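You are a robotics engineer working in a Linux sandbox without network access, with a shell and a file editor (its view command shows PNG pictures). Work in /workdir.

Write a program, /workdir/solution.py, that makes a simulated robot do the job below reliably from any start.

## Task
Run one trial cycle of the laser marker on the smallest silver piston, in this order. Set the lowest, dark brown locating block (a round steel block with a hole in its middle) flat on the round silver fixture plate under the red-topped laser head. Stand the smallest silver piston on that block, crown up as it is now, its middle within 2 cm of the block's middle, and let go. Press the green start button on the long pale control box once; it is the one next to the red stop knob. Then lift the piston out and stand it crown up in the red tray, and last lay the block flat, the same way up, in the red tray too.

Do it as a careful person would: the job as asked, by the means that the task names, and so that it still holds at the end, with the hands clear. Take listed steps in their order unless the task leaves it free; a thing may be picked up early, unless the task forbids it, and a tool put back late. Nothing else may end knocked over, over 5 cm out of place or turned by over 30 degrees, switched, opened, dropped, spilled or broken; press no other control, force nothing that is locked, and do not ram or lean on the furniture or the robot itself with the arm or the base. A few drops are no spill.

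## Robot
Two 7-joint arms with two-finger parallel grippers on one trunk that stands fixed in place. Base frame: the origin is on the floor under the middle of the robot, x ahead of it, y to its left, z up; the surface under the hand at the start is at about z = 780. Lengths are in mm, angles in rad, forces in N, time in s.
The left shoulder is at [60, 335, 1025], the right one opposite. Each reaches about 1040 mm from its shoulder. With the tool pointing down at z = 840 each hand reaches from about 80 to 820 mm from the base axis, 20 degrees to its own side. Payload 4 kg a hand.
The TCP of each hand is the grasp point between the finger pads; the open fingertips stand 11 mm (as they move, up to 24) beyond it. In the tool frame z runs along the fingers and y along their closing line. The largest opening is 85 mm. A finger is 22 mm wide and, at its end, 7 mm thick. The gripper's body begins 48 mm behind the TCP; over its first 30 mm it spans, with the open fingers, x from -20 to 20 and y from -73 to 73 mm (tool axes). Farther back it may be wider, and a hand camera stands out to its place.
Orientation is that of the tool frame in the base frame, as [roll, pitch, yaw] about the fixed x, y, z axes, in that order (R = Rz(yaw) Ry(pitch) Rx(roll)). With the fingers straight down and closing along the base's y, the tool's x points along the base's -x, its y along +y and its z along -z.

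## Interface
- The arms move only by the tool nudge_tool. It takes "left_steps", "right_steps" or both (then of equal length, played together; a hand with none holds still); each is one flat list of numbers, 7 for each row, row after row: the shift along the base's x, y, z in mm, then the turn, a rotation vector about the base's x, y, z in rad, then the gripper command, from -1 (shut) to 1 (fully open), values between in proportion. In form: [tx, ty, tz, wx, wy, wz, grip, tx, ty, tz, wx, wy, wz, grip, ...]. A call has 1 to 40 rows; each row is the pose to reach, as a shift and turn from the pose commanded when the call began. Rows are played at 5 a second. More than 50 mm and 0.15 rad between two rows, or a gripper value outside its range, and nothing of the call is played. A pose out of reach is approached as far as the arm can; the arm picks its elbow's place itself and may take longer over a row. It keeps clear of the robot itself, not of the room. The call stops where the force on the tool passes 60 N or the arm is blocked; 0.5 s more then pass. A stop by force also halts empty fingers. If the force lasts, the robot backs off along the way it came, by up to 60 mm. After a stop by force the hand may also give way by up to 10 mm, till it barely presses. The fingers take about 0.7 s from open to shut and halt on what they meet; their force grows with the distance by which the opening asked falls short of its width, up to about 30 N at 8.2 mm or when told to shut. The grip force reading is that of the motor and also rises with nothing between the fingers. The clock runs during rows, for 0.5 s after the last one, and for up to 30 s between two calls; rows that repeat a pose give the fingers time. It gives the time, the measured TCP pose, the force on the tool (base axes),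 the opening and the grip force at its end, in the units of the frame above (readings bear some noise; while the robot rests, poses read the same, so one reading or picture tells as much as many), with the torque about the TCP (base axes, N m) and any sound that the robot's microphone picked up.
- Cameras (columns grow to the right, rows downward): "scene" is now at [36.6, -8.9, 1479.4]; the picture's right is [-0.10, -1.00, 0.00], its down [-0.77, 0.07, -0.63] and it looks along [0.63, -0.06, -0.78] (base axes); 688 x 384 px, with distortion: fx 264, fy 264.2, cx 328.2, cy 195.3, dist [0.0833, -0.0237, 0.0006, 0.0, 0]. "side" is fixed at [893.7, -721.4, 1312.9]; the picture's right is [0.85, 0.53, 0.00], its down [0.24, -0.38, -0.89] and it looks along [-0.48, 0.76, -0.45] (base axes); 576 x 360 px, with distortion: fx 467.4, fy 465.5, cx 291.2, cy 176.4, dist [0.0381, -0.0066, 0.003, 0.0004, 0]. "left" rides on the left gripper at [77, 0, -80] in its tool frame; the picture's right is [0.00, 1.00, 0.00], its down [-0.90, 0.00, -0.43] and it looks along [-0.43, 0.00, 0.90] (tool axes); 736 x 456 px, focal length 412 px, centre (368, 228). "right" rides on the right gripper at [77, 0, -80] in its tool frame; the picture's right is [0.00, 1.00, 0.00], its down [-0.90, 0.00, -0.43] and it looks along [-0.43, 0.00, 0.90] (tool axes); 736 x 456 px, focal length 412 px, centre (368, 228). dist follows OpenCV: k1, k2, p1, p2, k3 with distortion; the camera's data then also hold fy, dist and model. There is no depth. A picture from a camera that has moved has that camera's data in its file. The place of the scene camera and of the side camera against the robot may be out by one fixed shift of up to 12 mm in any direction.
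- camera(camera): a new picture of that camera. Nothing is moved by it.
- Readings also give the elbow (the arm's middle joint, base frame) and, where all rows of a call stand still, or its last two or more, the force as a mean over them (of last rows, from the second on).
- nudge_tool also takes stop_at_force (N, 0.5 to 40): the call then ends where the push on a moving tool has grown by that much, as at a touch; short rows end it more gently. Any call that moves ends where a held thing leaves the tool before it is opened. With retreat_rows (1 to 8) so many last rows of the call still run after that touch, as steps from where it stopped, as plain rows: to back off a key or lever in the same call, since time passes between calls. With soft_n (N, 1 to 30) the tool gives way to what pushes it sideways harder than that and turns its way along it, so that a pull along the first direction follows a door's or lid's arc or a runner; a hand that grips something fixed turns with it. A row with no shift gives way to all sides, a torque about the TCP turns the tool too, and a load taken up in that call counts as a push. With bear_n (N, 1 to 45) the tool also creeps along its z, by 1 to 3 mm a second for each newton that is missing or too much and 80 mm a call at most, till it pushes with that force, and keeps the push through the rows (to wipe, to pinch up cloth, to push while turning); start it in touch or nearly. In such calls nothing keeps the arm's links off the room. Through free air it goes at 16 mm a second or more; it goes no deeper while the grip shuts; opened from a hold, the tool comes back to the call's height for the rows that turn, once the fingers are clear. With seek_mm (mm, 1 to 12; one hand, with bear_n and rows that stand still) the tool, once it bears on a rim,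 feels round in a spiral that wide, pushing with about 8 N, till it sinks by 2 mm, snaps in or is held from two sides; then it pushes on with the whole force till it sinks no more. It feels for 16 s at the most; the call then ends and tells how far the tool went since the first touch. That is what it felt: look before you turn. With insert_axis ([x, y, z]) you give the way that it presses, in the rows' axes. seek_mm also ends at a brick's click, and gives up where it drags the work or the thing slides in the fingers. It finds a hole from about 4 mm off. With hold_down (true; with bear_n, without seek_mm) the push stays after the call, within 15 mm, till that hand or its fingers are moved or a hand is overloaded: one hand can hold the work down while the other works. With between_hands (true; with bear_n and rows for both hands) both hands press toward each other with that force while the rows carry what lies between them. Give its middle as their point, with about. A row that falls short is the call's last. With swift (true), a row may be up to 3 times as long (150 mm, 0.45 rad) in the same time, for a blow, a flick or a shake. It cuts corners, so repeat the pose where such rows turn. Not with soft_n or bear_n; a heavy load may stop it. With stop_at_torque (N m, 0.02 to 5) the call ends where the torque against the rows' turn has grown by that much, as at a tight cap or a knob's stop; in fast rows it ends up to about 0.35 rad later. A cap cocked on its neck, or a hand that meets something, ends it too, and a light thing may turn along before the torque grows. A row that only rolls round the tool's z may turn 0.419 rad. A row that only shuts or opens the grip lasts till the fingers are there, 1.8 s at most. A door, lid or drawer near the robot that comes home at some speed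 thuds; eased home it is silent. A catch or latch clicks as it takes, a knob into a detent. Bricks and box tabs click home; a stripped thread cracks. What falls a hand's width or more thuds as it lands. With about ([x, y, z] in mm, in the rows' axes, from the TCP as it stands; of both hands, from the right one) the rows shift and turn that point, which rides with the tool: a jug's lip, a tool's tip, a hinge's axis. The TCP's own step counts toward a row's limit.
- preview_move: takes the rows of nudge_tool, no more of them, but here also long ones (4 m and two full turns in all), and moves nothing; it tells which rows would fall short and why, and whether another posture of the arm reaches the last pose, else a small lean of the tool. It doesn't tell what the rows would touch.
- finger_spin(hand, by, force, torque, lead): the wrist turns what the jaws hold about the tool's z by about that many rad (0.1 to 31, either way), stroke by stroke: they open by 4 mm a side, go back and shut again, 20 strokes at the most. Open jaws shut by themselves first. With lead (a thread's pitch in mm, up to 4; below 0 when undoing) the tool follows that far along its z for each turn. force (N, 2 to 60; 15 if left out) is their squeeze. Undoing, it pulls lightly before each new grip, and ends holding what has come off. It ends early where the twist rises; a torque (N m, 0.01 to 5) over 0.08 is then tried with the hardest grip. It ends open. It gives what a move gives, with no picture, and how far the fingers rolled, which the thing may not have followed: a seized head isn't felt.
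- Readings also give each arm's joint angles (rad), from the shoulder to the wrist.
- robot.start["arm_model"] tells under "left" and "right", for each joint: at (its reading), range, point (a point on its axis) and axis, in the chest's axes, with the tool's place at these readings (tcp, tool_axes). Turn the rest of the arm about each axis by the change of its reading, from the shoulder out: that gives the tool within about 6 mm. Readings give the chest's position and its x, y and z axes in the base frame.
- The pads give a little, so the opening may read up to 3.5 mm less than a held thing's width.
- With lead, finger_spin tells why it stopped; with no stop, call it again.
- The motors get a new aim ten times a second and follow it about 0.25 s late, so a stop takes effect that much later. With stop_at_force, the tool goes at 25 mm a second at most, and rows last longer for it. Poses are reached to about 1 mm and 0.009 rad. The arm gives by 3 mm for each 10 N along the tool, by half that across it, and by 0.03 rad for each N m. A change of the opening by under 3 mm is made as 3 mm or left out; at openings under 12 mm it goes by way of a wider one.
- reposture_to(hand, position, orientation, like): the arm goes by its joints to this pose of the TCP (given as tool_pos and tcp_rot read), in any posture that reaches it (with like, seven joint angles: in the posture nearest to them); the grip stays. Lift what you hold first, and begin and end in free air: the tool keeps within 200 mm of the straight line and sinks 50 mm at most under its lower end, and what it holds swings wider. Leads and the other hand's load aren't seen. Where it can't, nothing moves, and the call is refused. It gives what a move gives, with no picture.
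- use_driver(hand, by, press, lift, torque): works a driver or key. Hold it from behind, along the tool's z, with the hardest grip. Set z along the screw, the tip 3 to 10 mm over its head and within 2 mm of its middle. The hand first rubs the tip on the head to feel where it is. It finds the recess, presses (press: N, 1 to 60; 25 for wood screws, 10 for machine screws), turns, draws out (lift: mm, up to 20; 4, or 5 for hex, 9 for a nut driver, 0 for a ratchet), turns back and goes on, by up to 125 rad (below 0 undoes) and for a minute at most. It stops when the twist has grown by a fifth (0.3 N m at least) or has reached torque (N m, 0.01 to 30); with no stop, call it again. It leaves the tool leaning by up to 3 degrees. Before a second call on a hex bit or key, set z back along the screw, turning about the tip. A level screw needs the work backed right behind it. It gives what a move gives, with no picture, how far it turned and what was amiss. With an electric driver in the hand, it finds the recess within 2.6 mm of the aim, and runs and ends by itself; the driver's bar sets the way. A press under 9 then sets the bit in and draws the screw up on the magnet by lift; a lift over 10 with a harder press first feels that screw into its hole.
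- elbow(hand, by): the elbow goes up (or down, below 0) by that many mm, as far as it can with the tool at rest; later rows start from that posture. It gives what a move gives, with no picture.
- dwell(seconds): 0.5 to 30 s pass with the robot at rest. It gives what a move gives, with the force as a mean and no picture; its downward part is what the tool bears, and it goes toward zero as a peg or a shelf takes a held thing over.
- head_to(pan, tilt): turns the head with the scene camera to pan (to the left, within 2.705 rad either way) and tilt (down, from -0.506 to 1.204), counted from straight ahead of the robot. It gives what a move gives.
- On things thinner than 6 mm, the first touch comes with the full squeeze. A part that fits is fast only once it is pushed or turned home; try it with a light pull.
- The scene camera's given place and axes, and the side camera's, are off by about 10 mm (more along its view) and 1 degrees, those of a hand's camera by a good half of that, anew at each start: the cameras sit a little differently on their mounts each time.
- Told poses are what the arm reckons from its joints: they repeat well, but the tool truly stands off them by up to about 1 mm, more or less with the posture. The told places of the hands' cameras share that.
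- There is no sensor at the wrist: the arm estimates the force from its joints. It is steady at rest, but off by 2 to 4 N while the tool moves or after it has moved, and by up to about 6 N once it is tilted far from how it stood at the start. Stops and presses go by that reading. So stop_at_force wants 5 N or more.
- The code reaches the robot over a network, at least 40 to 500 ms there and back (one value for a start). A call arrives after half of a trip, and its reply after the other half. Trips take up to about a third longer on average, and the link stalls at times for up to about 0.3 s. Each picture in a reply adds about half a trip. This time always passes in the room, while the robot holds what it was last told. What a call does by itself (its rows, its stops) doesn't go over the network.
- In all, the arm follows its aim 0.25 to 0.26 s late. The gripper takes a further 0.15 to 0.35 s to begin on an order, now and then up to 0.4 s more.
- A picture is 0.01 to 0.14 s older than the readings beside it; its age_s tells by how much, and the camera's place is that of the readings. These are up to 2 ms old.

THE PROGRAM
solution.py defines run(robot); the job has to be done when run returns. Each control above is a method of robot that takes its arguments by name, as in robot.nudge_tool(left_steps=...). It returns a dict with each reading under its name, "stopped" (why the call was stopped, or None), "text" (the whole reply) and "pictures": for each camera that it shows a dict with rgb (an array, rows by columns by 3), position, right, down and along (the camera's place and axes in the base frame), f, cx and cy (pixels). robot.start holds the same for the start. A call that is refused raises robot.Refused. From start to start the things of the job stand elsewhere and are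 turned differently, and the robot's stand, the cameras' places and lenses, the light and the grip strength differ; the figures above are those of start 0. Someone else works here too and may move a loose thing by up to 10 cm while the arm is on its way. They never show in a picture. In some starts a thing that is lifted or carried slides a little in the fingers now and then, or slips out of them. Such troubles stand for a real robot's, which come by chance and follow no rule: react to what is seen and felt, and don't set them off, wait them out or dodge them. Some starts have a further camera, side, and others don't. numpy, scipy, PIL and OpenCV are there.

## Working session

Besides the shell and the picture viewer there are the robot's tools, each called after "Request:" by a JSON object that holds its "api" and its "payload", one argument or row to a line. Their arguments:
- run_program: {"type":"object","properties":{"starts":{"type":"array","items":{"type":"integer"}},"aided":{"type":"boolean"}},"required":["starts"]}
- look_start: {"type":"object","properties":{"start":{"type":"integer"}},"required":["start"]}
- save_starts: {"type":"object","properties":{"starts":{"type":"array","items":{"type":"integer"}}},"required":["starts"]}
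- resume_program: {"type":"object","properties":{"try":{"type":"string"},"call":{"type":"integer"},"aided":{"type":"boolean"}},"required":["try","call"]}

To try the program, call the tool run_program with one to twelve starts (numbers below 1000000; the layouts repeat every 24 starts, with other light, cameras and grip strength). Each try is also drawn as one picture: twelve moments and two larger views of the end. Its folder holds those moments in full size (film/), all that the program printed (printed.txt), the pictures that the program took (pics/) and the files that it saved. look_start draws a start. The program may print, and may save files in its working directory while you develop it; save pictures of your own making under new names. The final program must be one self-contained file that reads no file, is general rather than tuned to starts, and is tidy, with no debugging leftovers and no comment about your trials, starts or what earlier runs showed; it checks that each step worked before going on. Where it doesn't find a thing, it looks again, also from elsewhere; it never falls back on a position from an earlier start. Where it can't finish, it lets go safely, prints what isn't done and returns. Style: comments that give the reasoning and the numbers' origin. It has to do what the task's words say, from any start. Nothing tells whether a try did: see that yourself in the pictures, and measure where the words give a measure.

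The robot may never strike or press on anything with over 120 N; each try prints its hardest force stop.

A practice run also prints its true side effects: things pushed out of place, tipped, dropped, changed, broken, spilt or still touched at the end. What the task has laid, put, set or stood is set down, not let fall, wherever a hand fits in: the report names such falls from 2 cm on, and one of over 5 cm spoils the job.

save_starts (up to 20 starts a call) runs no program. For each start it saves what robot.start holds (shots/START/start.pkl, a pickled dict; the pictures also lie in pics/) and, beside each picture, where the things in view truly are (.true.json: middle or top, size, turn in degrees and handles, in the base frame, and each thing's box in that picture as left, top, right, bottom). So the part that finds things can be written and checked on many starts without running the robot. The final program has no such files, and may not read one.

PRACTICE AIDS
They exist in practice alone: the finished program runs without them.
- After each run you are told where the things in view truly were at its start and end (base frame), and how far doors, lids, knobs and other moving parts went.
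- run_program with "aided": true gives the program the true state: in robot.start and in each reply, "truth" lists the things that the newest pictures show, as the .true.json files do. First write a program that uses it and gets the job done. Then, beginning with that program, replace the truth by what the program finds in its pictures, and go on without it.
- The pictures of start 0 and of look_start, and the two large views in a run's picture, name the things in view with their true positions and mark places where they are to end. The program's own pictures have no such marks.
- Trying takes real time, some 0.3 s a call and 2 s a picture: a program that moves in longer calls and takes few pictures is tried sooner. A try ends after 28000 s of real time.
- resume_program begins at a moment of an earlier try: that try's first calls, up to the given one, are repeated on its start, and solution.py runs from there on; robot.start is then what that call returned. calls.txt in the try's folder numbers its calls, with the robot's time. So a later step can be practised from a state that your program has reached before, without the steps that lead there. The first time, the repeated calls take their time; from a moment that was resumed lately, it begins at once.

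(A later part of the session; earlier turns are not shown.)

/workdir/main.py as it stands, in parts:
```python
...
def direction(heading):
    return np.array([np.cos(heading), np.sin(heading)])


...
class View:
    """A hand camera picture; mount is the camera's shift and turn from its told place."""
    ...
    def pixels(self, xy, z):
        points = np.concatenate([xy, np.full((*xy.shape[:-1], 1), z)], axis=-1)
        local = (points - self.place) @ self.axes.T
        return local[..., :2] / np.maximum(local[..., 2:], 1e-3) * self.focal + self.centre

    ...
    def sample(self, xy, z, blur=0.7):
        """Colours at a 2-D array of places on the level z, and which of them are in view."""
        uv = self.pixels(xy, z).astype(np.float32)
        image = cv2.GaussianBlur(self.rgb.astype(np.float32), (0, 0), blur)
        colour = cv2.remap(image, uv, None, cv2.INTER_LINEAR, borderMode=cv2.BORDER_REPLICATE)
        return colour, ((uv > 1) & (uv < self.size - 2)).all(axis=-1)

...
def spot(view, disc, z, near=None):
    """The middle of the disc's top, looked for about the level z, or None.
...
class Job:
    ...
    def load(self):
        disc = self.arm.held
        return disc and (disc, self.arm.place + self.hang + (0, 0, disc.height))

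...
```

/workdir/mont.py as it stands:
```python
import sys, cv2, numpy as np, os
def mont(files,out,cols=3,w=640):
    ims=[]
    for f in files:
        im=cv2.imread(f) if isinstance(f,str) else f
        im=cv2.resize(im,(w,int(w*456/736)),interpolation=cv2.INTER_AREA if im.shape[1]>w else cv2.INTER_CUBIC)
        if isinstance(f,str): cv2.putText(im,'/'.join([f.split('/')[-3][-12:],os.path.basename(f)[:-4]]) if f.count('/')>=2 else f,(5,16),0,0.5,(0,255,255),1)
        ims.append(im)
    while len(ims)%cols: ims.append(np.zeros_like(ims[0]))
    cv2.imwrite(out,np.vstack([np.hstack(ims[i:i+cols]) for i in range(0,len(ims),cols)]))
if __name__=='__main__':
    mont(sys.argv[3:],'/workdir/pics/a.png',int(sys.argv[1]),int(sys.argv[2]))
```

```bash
        view = self.measure_hang()    # from here the fixture shows beyond the held thing
        if disc is PISTON:
            block = spot(view, BLOCK, self.tops[BLOCK][2], near=self.tops[BLOCK])
            if block is None or apart(block, self.tops[BLOCK]) > 8:
                del self.placed[BLOCK]
                return False
        self.carry(self.seat(disc)[:2], step=20)
        return self.set_down(self.seat(disc))

    def tray_slot(self, disc, opening):
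        """Foot place and heading in the tray: the piston at the far end, the block where there is room."""
        along = direction(self.tray[2])
        if along @ (self.tray[:2] - self.gate()) < 0:
            along = -along
        other = [self.tops[d] for d in (BLOCK, PISTON) if d is not disc and d in self.tops]
        choices = []
        for shift in np.arange(-55, 56, 5):
            foot = at(self.tray[:2] + shift * along, TRAY_FLOOR)
            heading, mark = self.best_heading(disc, foot + (0, 0, disc.grip), opening)
            room = min([apart(foot, top) - BLOCK.radius - PISTON.radius for top in other] + [25])
            preferred = 55 if disc is PISTON else -45
            choices.append((mark + room - 0.15 * abs(shift - preferred), heading, *foot))
        _, heading, *foot = max(choices)
        return np.array(foot), heading

    def bring_to_tray(self, disc):
        opening = min(2 * disc.radius + 10, FULL_OPENING)
        self.leave_fixture()
        for _ in range(3):
            foot, heading = self.tray_slot(disc, opening)
            self.carry(foot[:2], heading=heading)
            if tray_still_there(self.look(), self.tray, self.load()):
                return self.set_down(foot, opening)
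            if not self.measure_tray():
                break
        return False

    def stands_in(self, disc, place):
        """Whether the disc was last seen upright at the level and place where it belongs."""
        foot = self.tops[disc] - (0, 0, disc.height)
        if place == 'fixture':    # half of the 20 that the task allows
            return apart(foot, self.seat(disc)) < 10 and abs(foot[2] - self.seat(disc)[2]) < 7
        return tray_gap(foot[:2], self.tray) < -disc.radius and abs(foot[2] - TRAY_FLOOR) < 7

    def transfer(self, disc, place):
        """One try at taking a disc to the fixture or the tray, checked by a look afterwards."""
        arm = self.arm
        if place == 'tray' and self.tray is None:
            self.find_tray()
        try:
            if not self.pick(disc):
                self.let_go()
            elif not (self.bring_to_fixture if place == 'fixture' else self.bring_to_tray)(disc):
                self.put_aside()
            else:
                if place == 'tray':
                    self.find_tray()
                self.find(disc)
                if self.stands_in(disc, place):
                    self.placed[disc] = place
        except Slipped:
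            # It lies on the way just travelled; the next try finds it and starts over.
            self.tops[disc] = at(arm.place, min(self.tops[disc][2], disc.usual_top))
            self.let_go()

    def press_start(self):
        """Press with the shut fingertips, on and on without lifting until the button clicks."""
        arm = self.arm
        self.find(BUTTON)
        top = self.find(BUTTON)
        arm.jaws(0)
        # The lowest edge of the shut, leaning fingertips is 5 ahead of the grasp point and 26 below.
        touch = at(top[:2] - 5 * direction(arm.heading), top[2] + 26)
        arm.move(touch + (0, 0, 12), step=15)
        depth = 12.0    # the button's travel, the arm's give and the error of the level
        for _ in range(6):
            arm.feel(at(touch, min(touch[2], arm.place[2]) - depth), force=10, step=1.0)
            self.pressed = 'click' in str(arm.reply.get('heard'))
            if self.pressed or arm.reply['left_wrist_force'][2] > 40:
                break
            depth = 6.0
        arm.move(at(touch, HOVER), step=15)
        arm.jaws(FULL_OPENING)

    def open_steps(self):
        """The steps not yet done, in order, each as (words, action)."""
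        def moves(place, *discs):
            return [(f'{disc.name} to the {place}', lambda disc=disc: self.transfer(disc, place))
                    for disc in discs if self.placed.get(disc) != place]

        marking = [*moves('fixture', BLOCK, PISTON), ('press start', self.press_start)]
        return ([] if self.pressed else marking) + moves('tray', PISTON, BLOCK)

    def work(self):
        self.prepare()
        for _ in range(25):    # five steps, and room to repeat each
            if not self.open_steps():
                return
            self.open_steps()[0][1]()
        raise Unfinished('too many tries')

    def withdraw(self):
        """Leave nothing in the hand, and the hand high and clear."""
        if self.arm.held:
            self.put_aside()
        self.arm.jaws(FULL_OPENING)
        self.go(at((min(self.arm.place[0], self.head_front()), self.arm.place[1]), HOVER + 40))


def run(robot):
    job = Job(robot)
    for part in (job.work, job.withdraw):
        try:
            part()
        except (Unfinished, Slipped, robot.Refused) as trouble:
            print('Stopped:', trouble)
    left = [words for words, _ in job.open_steps()]
    print('Not done: ' + ', '.join(left) if left else 'The trial cycle is done.')
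EOF
cat > shim.py <<'EOF'


# ---- development logging (not part of the final program)
import pickle as _pk, time as _tm
_LOG=open('dev.txt','w')
def _say(*a): print(*a,file=_LOG,flush=True)
def _r(v):
    if isinstance(v,np.ndarray): return np.round(v,2 if v.size>3 or abs(v).max()<20 else 1).tolist()
    if isinstance(v,Disc): return v.name
    if isinstance(v,View): return 'V'
    if isinstance(v,(tuple,list)): return [_r(x) for x in v]
    if isinstance(v,(float,np.floating)): return round(float(v),2)
    return v
_N=[0]
def _wrap(o,name,args=True,post=None):
    f=getattr(o,name) if not isinstance(o,dict) else o[name]
    def g(*a,**k):
        b=a if isinstance(o,dict) else a[1:]
        try: r=f(*a,**k)
        except Exception as e:
            _say('!!',name,_r(b) if args else '',type(e).__name__,e); raise
        _say(name,_r(b) if args else '',{x:_r(y) for x,y in k.items()} if k and args else '','->',_r(r),post(*a) if post else '')
        return r
    if isinstance(o,dict): o[name]=g
    else: setattr(o,name,g)
def _st(a,*_): 
    r=a.reply; return f"@{_r(a.place)} h{a.heading:.2f} t{r['t']} w{r['left_width']} F{r['left_wrist_force']} q{np.round(r['left_joint angles'],2).tolist()} {r.get('stopped') or ''} {r.get('heard') or ''} "+' '.join(x for x in r.get('text','').split('\n') if not x.startswith(('t:','left','right','chest','head','stopped')))
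_wrap(Arm,'play',False,_st); _wrap(Arm,'jaws',True,_st); _wrap(Arm,'reposture',True,_st)
for _n in ('spot','spot_tray','tray_still_there'): _wrap(globals(),_n)
_wrap(globals(),'fit_mount',False)
def _pic(j): _N[0]+=1; return f'pic{_N[0]}'
_wrap(Job,'look',True,_pic)
for _n in ('pick','set_down','tray_slot','stands_in','transfer','put_aside','press_start','prepare','survey','find'): _wrap(Job,_n)
_wrap(Job,'route',False); _wrap(Job,'measure_hang',True,lambda j:_r(j.hang))
EOF
cat > shim2.py <<'EOF'
_feel=Arm.feel
def _feel2(self,goal,force,step):
    r=_feel(self,goal,force,step)
    if step==1.0:
        self.robot.head_to(pan=0.0,tilt=0.6); self.robot.camera(camera='scene'); self.robot.camera(camera='left'); self.robot.dwell(seconds=1); self.robot.camera(camera='scene')
    return r
Arm.feel=_feel2
_wd=Job.withdraw
def _wd2(self):
    _wd(self); self.go(np.array([400,450,1000.]),-1.0); self.robot.camera(camera='scene')
Job.withdraw=_wd2
EOF
cat main.py shim.py shim2.py > solution.py && python3 -c "import main"; wc -l main.py
```

```text
894 main.py
```

Request:
{"api": "run_program", "payload": {
  "starts": [3]
}}

```text
start 3: the program ran to its end; ended at 309 s after 212 calls; force stops 0; side effects: piston small tipped; piston was pushed out of place; piston is still touched; picture: runs/006_start3/film.png
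truly, at the start (base frame, mm): low dark locating block middle [300.0, 151.0, 797.0], turned -31.0 degrees; marking fixture top [741.0, 256.0, 781.0], turned -90.0 degrees; small silver piston middle [418.0, 146.0, 804.0], turned -37.0 degrees; green start button middle [538.0, -325.0, 826.0], slid to -0.0 (shut 0.0, open 2.0); reject tray top [387.0, -233.0, 784.0], turned 146.0 degrees; red reject tray middle [387.0, -233.0, 802.0], turned 146.0 degrees; red stop knob middle [538.0, -391.0, 852.0], slid to 0.0 (shut 0.0, open 7.0); extractor switch middle [535.0, -458.0, 834.0], turned to 40.0 degrees (shut -40.0, open 40.0); dark piston middle [657.0, -87.0, 822.0], turned 28.0 degrees; dark piston middle [684.0, 34.0, 822.0], turned -75.0 degrees; grade dial middle [535.0, -522.0, 834.0], turned to -45.0 degrees (shut -45.0, open 45.0); computer mouse middle [685.0, -350.0, 802.0], turned -78.0 degrees
truly, at the end (base frame, mm): low dark locating block middle [741.0, 256.0, 804.0], turned 75.0 degrees; marking fixture top [741.0, 256.0, 781.0], turned -90.0 degrees; small silver piston middle [445.0, 55.0, 808.0], turned -57.0 degrees; green start button middle [538.0, -325.0, 826.0], slid to -0.0 (shut 0.0, open 2.0); reject tray top [387.0, -233.0, 784.0], turned 146.0 degrees; dark piston middle [400.0, 449.0, 968.0], turned -25.0 degrees; blue reset button middle [538.0, -581.0, 826.0], slid to -0.0 (shut 0.0, open 2.0); dark piston middle [799.0, 391.0, 822.0], turned -86.0 degrees; grade dial middle [535.0, -522.0, 834.0], turned to -45.0 degrees (shut -45.0, open 45.0)
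truly, parts that move: green start button slides from 0 (shut) to 2 (open) mm: -0 at the start, -0 to -0 on the way, -0 at the end; red stop knob slides from 0 (shut) to 7 (open) mm: 0 at the start, 0 to 0 on the way, 0 at the end; extractor switch turns from -40 (shut) to 40 (open) degrees: 40 at the start, 40 to 40 on the way, 40 at the end; grade dial turns from -45 (shut) to 45 (open) degrees: -45 at the start, -45 to -45 on the way, -45 at the end; blue reset button slides from 0 (shut) to 2 (open) mm: -0 at the start, -0 to -0 on the way, -0 at the end; laser head slides from 0 (shut) to 60 (open) mm: -0 at the start, -0 to -0 on the way, -0 at the end; power button slides from 0 (shut) to 2 (open) mm: -0 at the start, -0 to -0 on the way, -0 at the end; bench scale tare button slides from 0 (shut) to 2 (open) mm: -0 at the start, -0 to -0 on the way, -0 at the end
Stopped: the piston was not found
Not done: piston to the tray, block to the tray
```

```bash
cd /workdir && grep -vE "^(play|look)" runs/006_start3/dev.txt | cut -c1-170 | grep -v "> None *$" | head -120
```

```text
reposture [[520, 310, 990], 0.0]  -> None @[520.1, 309.5, 990.0] h0.00 t12.6 w85.2 F[0.1, -0.3, 1.0] q[0.12, 0.09, 0.06, 2.18, 0.14, 0.25, -0.19]   
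spot ['V', 'piston', 828.0]  -> [422.0, 146.9, 832.3] 
spot ['V', 'fixture plate', 787.0]  -> [745.8, 260.8, 796.1] 
spot_tray ['V']  -> [None, False] 
spot_tray ['V']  -> [None, False] 
spot_tray ['V']  -> [None, False] 
spot ['V', 'block', 814.0]  -> [303.5, 147.3, 816.9] 
spot_tray ['V']  -> [None, False] 
spot_tray ['V']  -> [[390.9, -238.9, 2.6], np.False_] 
spot ['V', 'start button', 830.0]  -> [542.4, -322.7, 843.5] 
spot ['V', 'fixture plate', 796.14]  -> [741.0, 260.7, 807.0] 
find ['fixture plate']  -> [741.0, 260.7, 807.0] 
spot ['V', 'block', 816.93]  -> [303.7, 148.3, 817.9] 
find ['block']  -> [303.7, 148.3, 817.9] 
spot ['V', 'block', 814.0]  -> [303.3, 148.3, 817.7] 
spot ['V', 'block', 814.0]  -> [303.6, 148.5, 818.9] 
spot ['V', 'block', 814.0]  -> [299.6, 147.3, 818.7] 
spot ['V', 'block', 814.0]  -> [299.8, 146.2, 819.0] 
spot ['V', 'block', 814.0]  -> [299.7, 146.8, 816.8] 
fit_mount   -> [[2.47, 3.34, 5.05, 0.0, 0.0, -0.0], 0.43] 
spot ['V', 'piston', 832.34]  -> [418.9, 146.3, 827.3] 
find ['piston']  -> [418.9, 146.3, 827.3] 
spot_tray ['V', None]  -> [[389.4, -233.4, 2.5], np.True_] 
spot ['V', 'fixture plate', 806.96]  -> [741.5, 257.3, 791.6] 
find ['fixture plate']  -> [741.5, 257.3, 791.6] 
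spot ['V', 'block', 817.94]  -> [300.7, 151.3, 811.7] 
find ['block']  -> [300.7, 151.3, 811.7] 
spot ['V', 'block', 811.73] {'near': [300.7, 151.3, 811.7]} -> [300.4, 151.7, 813.8] 
spot ['V', 'block', 813.76] {'near': [300.4, 151.7, 813.8]} -> [300.7, 152.3, 815.3] 
jaws [0]  -> None @[300.5, 151.4, 807.9] h-1.84 t87.4 w71.2 F[0.4, 0.4, -1.6] q[-0.76, 1.09, -1.21, 2.36, 0.93, 0.44, 0.78]   
pick ['block']  -> True 
route   -> [[355.8, 237.3], [541.5, 257.3]] 
spot ['V', 'block', 876.8] {'near': [651.6, 258.3, 876.8]} -> [652.0, 258.3, 877.7] 
measure_hang []  -> V [0.4, -0.0, -27.1]
spot ['V', 'block', 877.31] {'near': [742.4, 256.9, 877.3]} -> [742.8, 257.2, 877.1] 
measure_hang []  -> V [0.8, 0.3, -27.3]
spot ['V', 'block', 822.39] {'near': [740.4, 257.1, 822.4]} -> [740.2, 257.1, 822.5] 
measure_hang []  -> V [0.6, 0.3, -27.2]
jaws [85.0]  -> None @[741.0, 257.0, 814.5] h-0.00 t107.2 w85.2 F[-1.3, -0.3, 1.7] q[0.23, 0.82, 0.14, 1.66, -0.36, 0.04, 0.19]   
set_down [[741.5, 257.3, 787.0]]  -> True 
spot ['V', 'block', 821.0]  -> [742.3, 257.6, 823.8] 
find ['block']  -> [742.3, 257.6, 823.8] 
stands_in ['block', 'fixture']  -> True 
spot ['V', 'piston', 827.32]  -> [419.4, 146.4, 827.8] 
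find ['piston']  -> [419.4, 146.4, 827.8] 
spot ['V', 'piston', 827.84] {'near': [419.4, 146.4, 827.8]} -> [418.7, 146.5, 827.7] 
spot ['V', 'piston', 827.72] {'near': [418.7, 146.5, 827.7]} -> [418.6, 146.9, 829.0] 
jaws [0]  -> None @[419.2, 146.3, 812.7] h-1.17 t124.1 w56.0 F[-0.1, 1.8, -0.5] q[-0.56, 0.82, -0.88, 2.36, -0.26, -0.13, 1.41]   
pick ['piston']  -> True 
route   -> [[480.3, 201.8], [541.5, 257.3]] 
!! play  Slipped 
jaws [85.0]  -> None @[503.2, 222.5, 874.7] h-0.36 t130.0 w85.2 F[-2.2, 0.3, 0.4] q[-0.44, 0.52, -0.78, 2.35, -0.77, -0.32, 1.03]   
spot ['V', 'piston', 827.72]  -> [471.6, 195.6, 827.0] 
spot ['V', 'piston', 826.96]  -> [471.8, 196.4, 826.8] 
find ['piston']  -> [471.8, 196.4, 826.8] 
spot ['V', 'piston', 826.76] {'near': [471.8, 196.4, 826.8]} -> [471.6, 196.2, 827.5] 
spot ['V', 'piston', 827.55] {'near': [471.6, 196.2, 827.5]} -> [471.2, 196.5, 828.9] 
jaws [0]  -> None @[471.5, 196.4, 811.6] h-0.82 t141.9 w55.5 F[0.3, 1.2, 1.2] q[-0.65, 0.86, -0.93, 2.36, -0.56, -0.33, 1.48]   
pick ['piston']  -> True 
route   -> [[506.5, 226.9], [541.5, 257.3]] 
spot ['V', 'piston', 887.9] {'near': [652.3, 256.4, 887.9]} -> [652.4, 256.6, 889.0] 
measure_hang []  -> V [0.1, 0.2, -30.9]
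spot ['V', 'block', 823.78] {'near': [742.3, 257.6, 823.8]} -> [741.8, 257.4, 823.4] 
spot ['V', 'piston', 889.0] {'near': [741.8, 258.7, 889.0]} -> [742.1, 258.7, 888.7] 
measure_hang []  -> V [0.4, 0.2, -31.2]
spot ['V', 'piston', 870.03] {'near': [742.6, 257.4, 870.0]} -> [742.6, 257.2, 870.6] 
measure_hang []  -> V [0.4, 0.0, -30.6]
jaws [85.0]  -> None @[742.2, 257.1, 853.2] h-0.00 t156.0 w84.8 F[-0.5, 0.5, 0.7] q[-0.25, 0.88, -0.67, 1.61, -1.66, -0.52, 1.82]   
set_down [[742.3, 257.6, 823.8]]  -> True 
spot ['V', 'piston', 871.78]  -> [746.1, 258.0, 868.3] 
find ['piston']  -> [746.1, 258.0, 868.3] 
stands_in ['piston', 'fixture']  -> True 
spot ['V', 'start button', 843.47]  -> [539.4, -324.7, 830.7] 
find ['start button']  -> [539.4, -324.7, 830.7] 
spot ['V', 'start button', 830.69]  -> [539.3, -324.5, 830.8] 
find ['start button']  -> [539.3, -324.5, 830.8] 
jaws [0]  -> None @[520.9, -300.6, 939.9] h-0.94 t172.6 w0.0 F[0.2, 1.3, -2.9] q[0.54, 1.03, -1.01, 1.12, -1.92, -0.85, 2.47]   
jaws [85.0]  -> None @[536.5, -320.1, 937.9] h-0.94 t187.3 w84.8 F[-0.3, 0.7, 0.6] q[0.58, 1.09, -1.03, 0.98, -1.93, -0.9, 2.56]   
spot ['V', 'piston', 868.25]  -> [746.3, 258.6, 867.7] 
find ['piston']  -> [746.3, 258.6, 867.7] 
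spot ['V', 'piston', 867.7] {'near': [746.3, 258.6, 867.7]} -> [742.7, 257.5, 870.5] 
spot ['V', 'piston', 870.53] {'near': [742.7, 257.5, 870.5]} -> [742.4, 257.4, 870.4] 
jaws [0]  -> None @[742.3, 257.2, 854.7] h0.00 t201.0 w55.5 F[-1.6, 0.7, 1.9] q[-0.22, 0.86, -0.62, 1.61, -1.71, -0.5, 1.84]   
pick ['piston']  -> True 
spot ['V', 'piston', 888.1] {'near': [541.5, 258.1, 888.1]} -> [541.7, 258.0, 887.6] 
measure_hang []  -> V [0.2, -0.1, -32.5]
tray_slot ['piston', 66.2]  -> [[422.5, -255.9, 784.0], -1.93] 
!! play  Slipped 
jaws [85.0]  -> None @[483.5, 7.1, 875.1] h-0.94 t210.4 w85.2 F[-0.5, 1.0, -0.3] q[0.06, 0.59, -0.62, 2.1, -1.03, -0.1, 1.49]   
spot ['V', 'piston', 828.0]  -> [742.8, 31.3, 807.0] 
spot ['V', 'piston', 828.0]  -> [705.0, 2.6, 810.0] 
spot ['V', 'piston', 809.97]  -> [665.2, -104.8, 821.7] 
spot ['V', 'piston', 821.66]  -> [664.8, -82.3, 822.0] 
find ['piston']  -> [664.8, -82.3, 822.0] 
spot ['V', 'piston', 822.03] {'near': [664.8, -82.3, 822.0]} -> [659.5, -86.0, 834.2] 
pick ['piston']  -> False 
jaws [85.0]  -> None @[660.0, -85.0, 855.8] h-0.01 t237.8 w85.6 F[0.2, 0.6, 0.4] q[1.14, 0.99, 0.74, 1.3, -0.33, 0.53, -0.56]   
spot ['V', 'piston', 834.24]  -> [698.2, 63.2, 820.2] 
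spot ['V', 'piston', 828.0]  -> [704.5, 1.4, 810.4] 
!! find ['piston'] Unfinished the piston was not found
!! pick ['piston'] Unfinished the piston was not found
!! transfer ['piston', 'tray'] Unfinished the piston was not found
jaws [85.0]  -> None @[460.8, 560.2, 990.0] h-0.60 t306.7 w85.6 F[-1.7, 1.0, -6.3] q[-1.46, 0.5, -0.77, 1.76, -0.36, 0.91, 1.58]   
```

View /workdir/runs/006_start3/film.png

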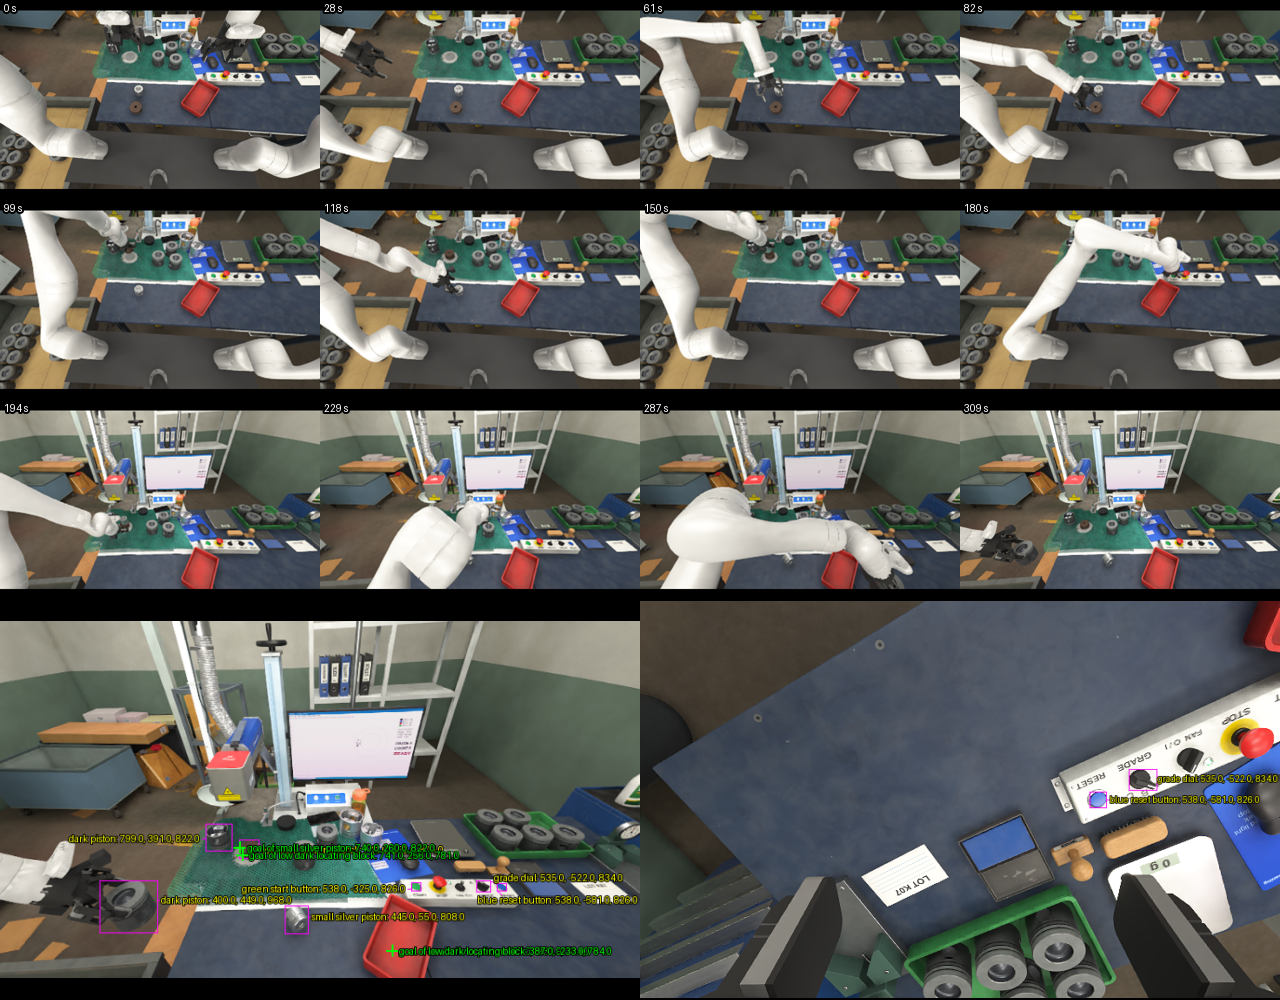

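```bash
cd /workdir && grep -n -A8 "t172.6" runs/006_start3/dev.txt | cut -c1-260; grep -n -B3 -A3 "!! play" runs/006_start3/dev.txt | cut -c1-200 | tail -8; ls runs/006_start3/pics | grep scene; grep -n -E "17[0-9]\.|18[0-9]\." runs/006_start3/calls.txt; ls runs/006_start3/pics | grep png | sed -n 28,48p | tr '\n' ' '
```

```text
192:jaws [0]  -> None @[520.9, -300.6, 939.9] h-0.94 t172.6 w0.0 F[0.2, 1.3, -2.9] q[0.54, 1.03, -1.01, 1.12, -1.92, -0.85, 2.47]   
193-play   -> True @[536.2, -321.3, 868.5] h-0.94 t174.5 w0.0 F[-0.5, 2.1, -0.3] q[0.58, 1.16, -0.96, 1.07, -1.85, -0.77, 2.44]   
194-play   -> False @[536.6, -320.2, 855.5] h-0.93 t180.1 w0.0 F[0.0, 3.2, 3.4] q[0.57, 1.17, -0.94, 1.09, -1.83, -0.73, 2.42] stopped in row 24 (left hand): the force on the tool changed by as much as was asked; the commanded pose now lies on the row's line, 
195-play   -> True @[536.5, -320.2, 938.1] h-0.94 t185.3 w0.0 F[-0.4, 0.4, 0.4] q[0.58, 1.09, -1.03, 0.98, -1.93, -0.9, 2.56]   
196-jaws [85.0]  -> None @[536.5, -320.1, 937.9] h-0.94 t187.3 w84.8 F[-0.3, 0.7, 0.6] q[0.58, 1.09, -1.03, 0.98, -1.93, -0.9, 2.56]   
197-press_start []  -> None 
198-play   -> True @[612.1, 257.2, 964.2] h-0.00 t191.9 w84.8 F[-0.1, -0.9, 0.2] q[-0.42, 0.48, -0.85, 1.93, -1.93, -0.53, 1.91]   
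199-look []  -> V pic37
200-spot ['V', 'piston', 868.25]  -> [746.3, 258.6, 867.7] 
--
217-measure_hang []  -> V [0.2, -0.1, -32.5]
218-tray_slot ['piston', 66.2]  -> [[422.5, -255.9, 784.0], -1.93] 
219-play   -> True @[541.9, 258.0, 875.7] h0.01 t205.8 w55.5 F[-1.3, 0.0, -0.1] q[-0.31, 0.54, -0.72, 2.26, -1.18, -0.51, 1.07]   
220:!! play  Slipped 
221-jaws [85.0]  -> None @[483.5, 7.1, 875.1] h-0.94 t210.4 w85.2 F[-0.5, 1.0, -0.3] q[0.06, 0.59, -0.62, 2.1, -1.03, -0.1, 1.49]   
222-play   -> True @[484.2, 7.0, 874.9] h-0.94 t211.3 w85.2 F[0.1, 0.3, -0.8] q[0.08, 0.58, -0.59, 2.09, -1.03, -0.07, 1.5]   
223-transfer ['piston', 'tray']  -> None 
000_scene.json
000_scene.png
134_scene.json
134_scene.png
137_scene.json
137_scene.png
244_scene.json
244_scene.png
107:107 172.6 s nudge_tool
108:108 174.5 s nudge_tool
109:109 180.1 s nudge_tool
110:110 181.5 s head_to
111:111 181.6 s camera
112:112 181.8 s camera
113:113 183.4 s dwell
114:114 183.4 s camera
115:115 185.3 s nudge_tool
116:116 187.3 s nudge_tool
079_left.png 082_left.png 085_left.png 095_left.png 097_left.png 099_left.png 102_left.png 108_left.png 111_left.png 115_left.png 123_left.png 126_left.png 128_left.png 134_scene.png 135_left.png 137_scene.png 141_left.png 146_left.png 149_left.png 154_left.png 161_left.png 
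```

```bash
cd /workdir && sed -n 194p runs/006_start3/dev.txt | cut -c200-; python3 -c "
import cv2,numpy as np
from mont import mont
P='runs/006_start3/pics/'
a=[cv2.imread(P+f+'_scene.png')[60:230,230:480] for f in ('134','137','244')]
import glob
L=sorted(glob.glob(P+'*_left.png')); print([l[-12:-9] for l in L[38:50]])
mont(a+[P+'135_left.png']+L[41:46],'pics/a.png',3,640)"
```

```text
as asked; the commanded pose now lies on the row's line, as far along as the tool got click heard: click
['141', '146', '149', '154', '161', '163', '166', '168', '170', '172', '174', '177']
```

View /workdir/pics/a.png

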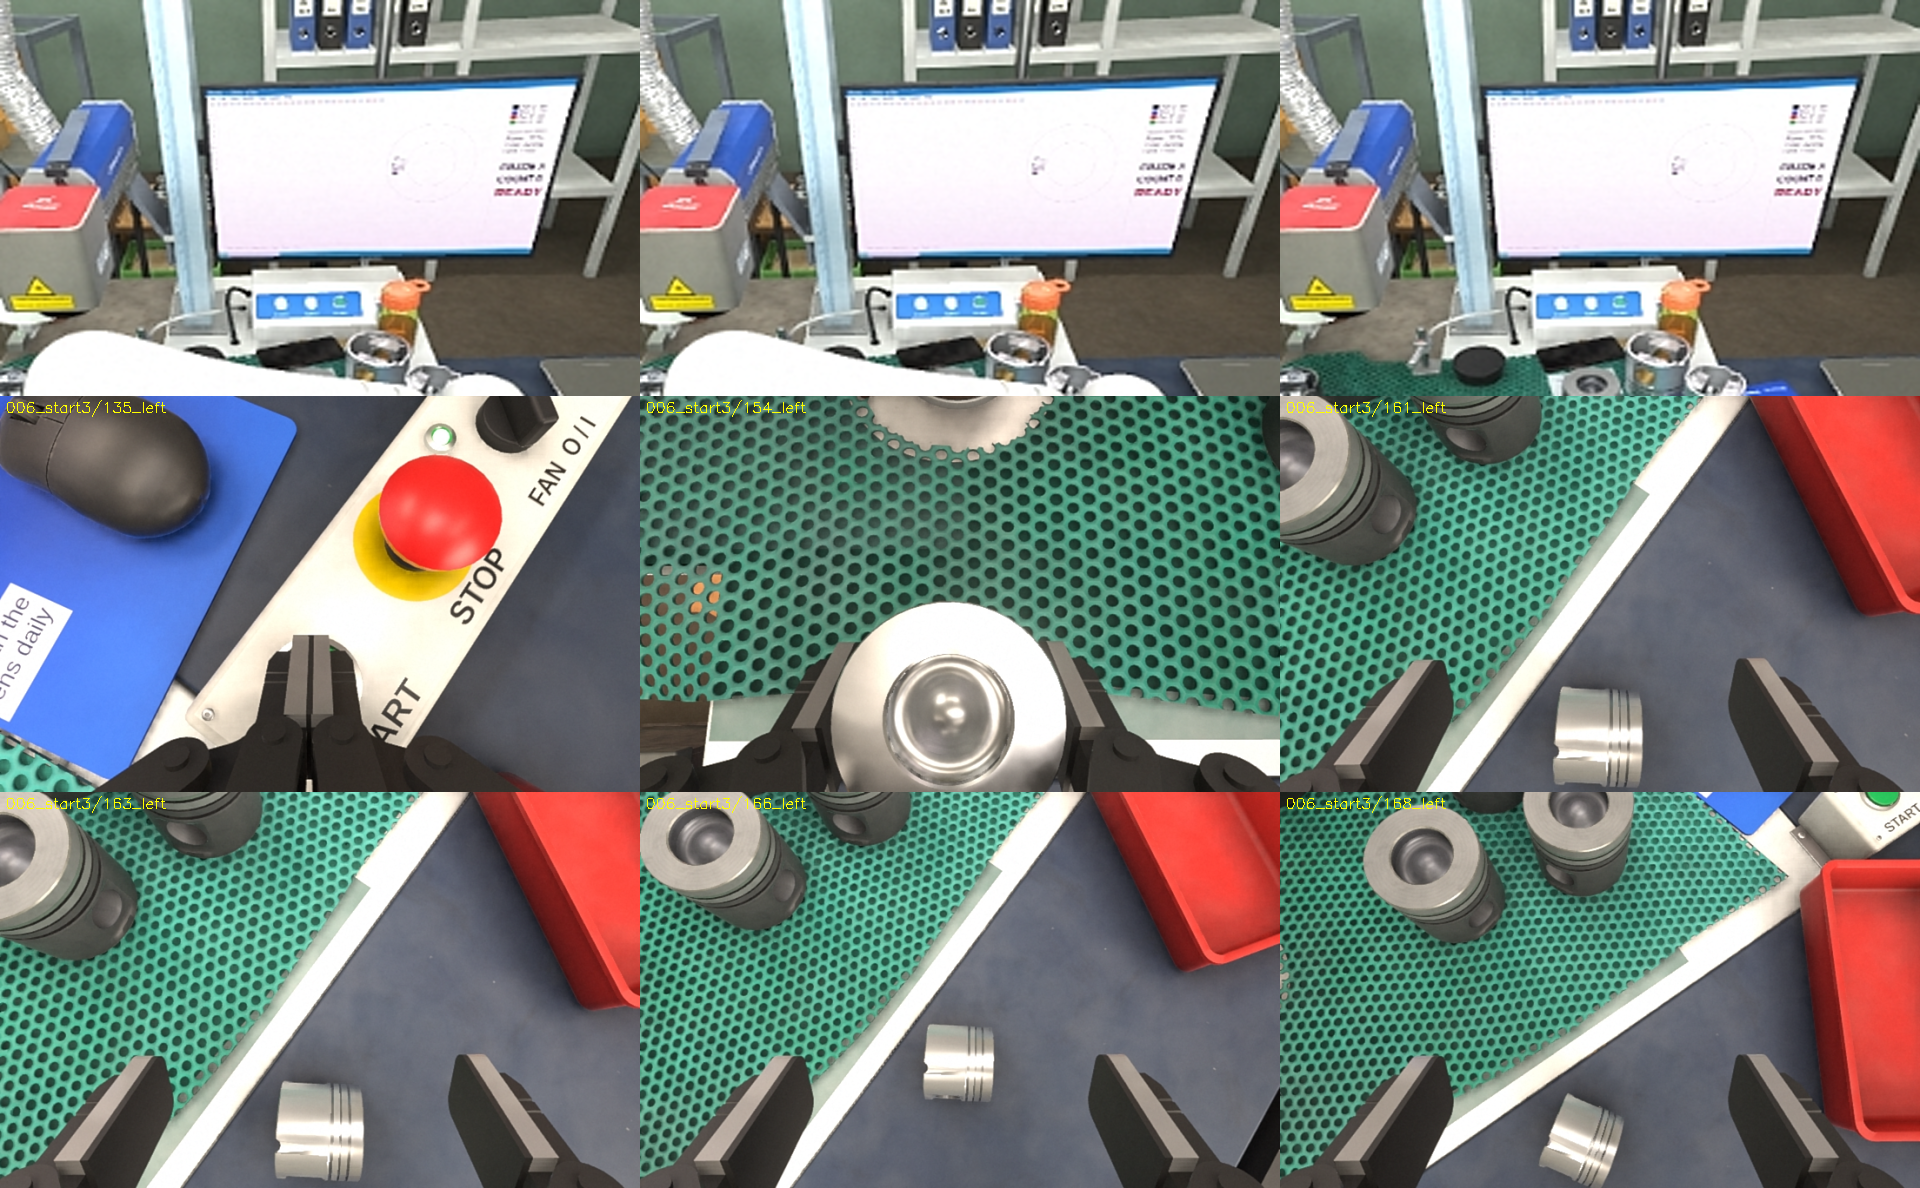

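```bash
cd /workdir && cat runs/006_start3/pics/163_left.json; grep fit_mount runs/006_start3/dev.txt; cat > rp.py <<'EOF'
import json,cv2,numpy as np,glob,pickle
def pic(path):
    j=json.load(open(path[:-4]+'.json')); j=j.get('camera',j) if isinstance(j.get('camera'),dict) else j
    j['rgb']=np.ascontiguousarray(cv2.imread(path)[...,::-1]); return j
EOF
python3 -c "
from rp import *; import main as m
M=pickle.load(open('mounts.pkl','rb'))['005_start3']
out=[]
for f in ('161','163','166','168'):
    v=m.View(pic(f'runs/006_start3/pics/{f}_left.png'),M)
    c=np.array([445,55.]); h=-0.94-np.pi/2
    a=np.arange(-50,50,0.25); A,B=np.meshgrid(a,a)
    g=c+A[...,None]*m.direction(h)+B[...,None]*m.direction(h-np.pi/2)
    im=v.sample(g,836,0.3)[0][...,::-1].astype(np.uint8).copy(); print(v.place)
    for k in range(0,400,40): cv2.line(im,(k,0),(k,12),(0,255,255),1); cv2.line(im,(0,k),(12,k),(0,255,255),1)
    out.append(im)
o2=[]
import re
L=sorted(glob.glob('runs/006_start3/pics/*_left.png'))
for l in L[45:64]:
    v=m.View(pic(l),M); t=m.spot(v,m.PISTON,828)
    if t is not None:
        im=v.rgb[...,::-1].copy(); uv=v.pixels(t[:2]+28.1*m.SPOKES,t[2]); cv2.polylines(im,[uv.astype(np.int32)],True,(0,0,255),1)
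        o2.append(cv2.resize(cv2.getRectSubPix(im,(260,260),tuple(map(float,uv.mean(0)))),(400,400)))
o2=(o2+[o2[0]*0]*4)[:4]
cv2.imwrite('pics/a.png',np.vstack([np.hstack(out),np.hstack(o2)]))"
```

```text
{"position": [475.5, 19.0, 1050.9], "right": [-0.808, -0.5892, -0.0022], "down": [-0.5792, 0.7949, -0.1809], "along": [0.1083, -0.1449, -0.9835], "f": 412.5, "cx": 368.0, "cy": 228.0, "age_s": 0.023}fit_mount   -> [[2.47, 3.34, 5.05, 0.0, 0.0, -0.0], 0.43] 
[ 472.61416622   19.7824113  1044.62222198]
[ 472.9112999    18.44288082 1044.61808168]
[ 448.52309511   51.2245553  1090.01493154]
[ 492.04863738   10.84410026 1104.83236907]
```

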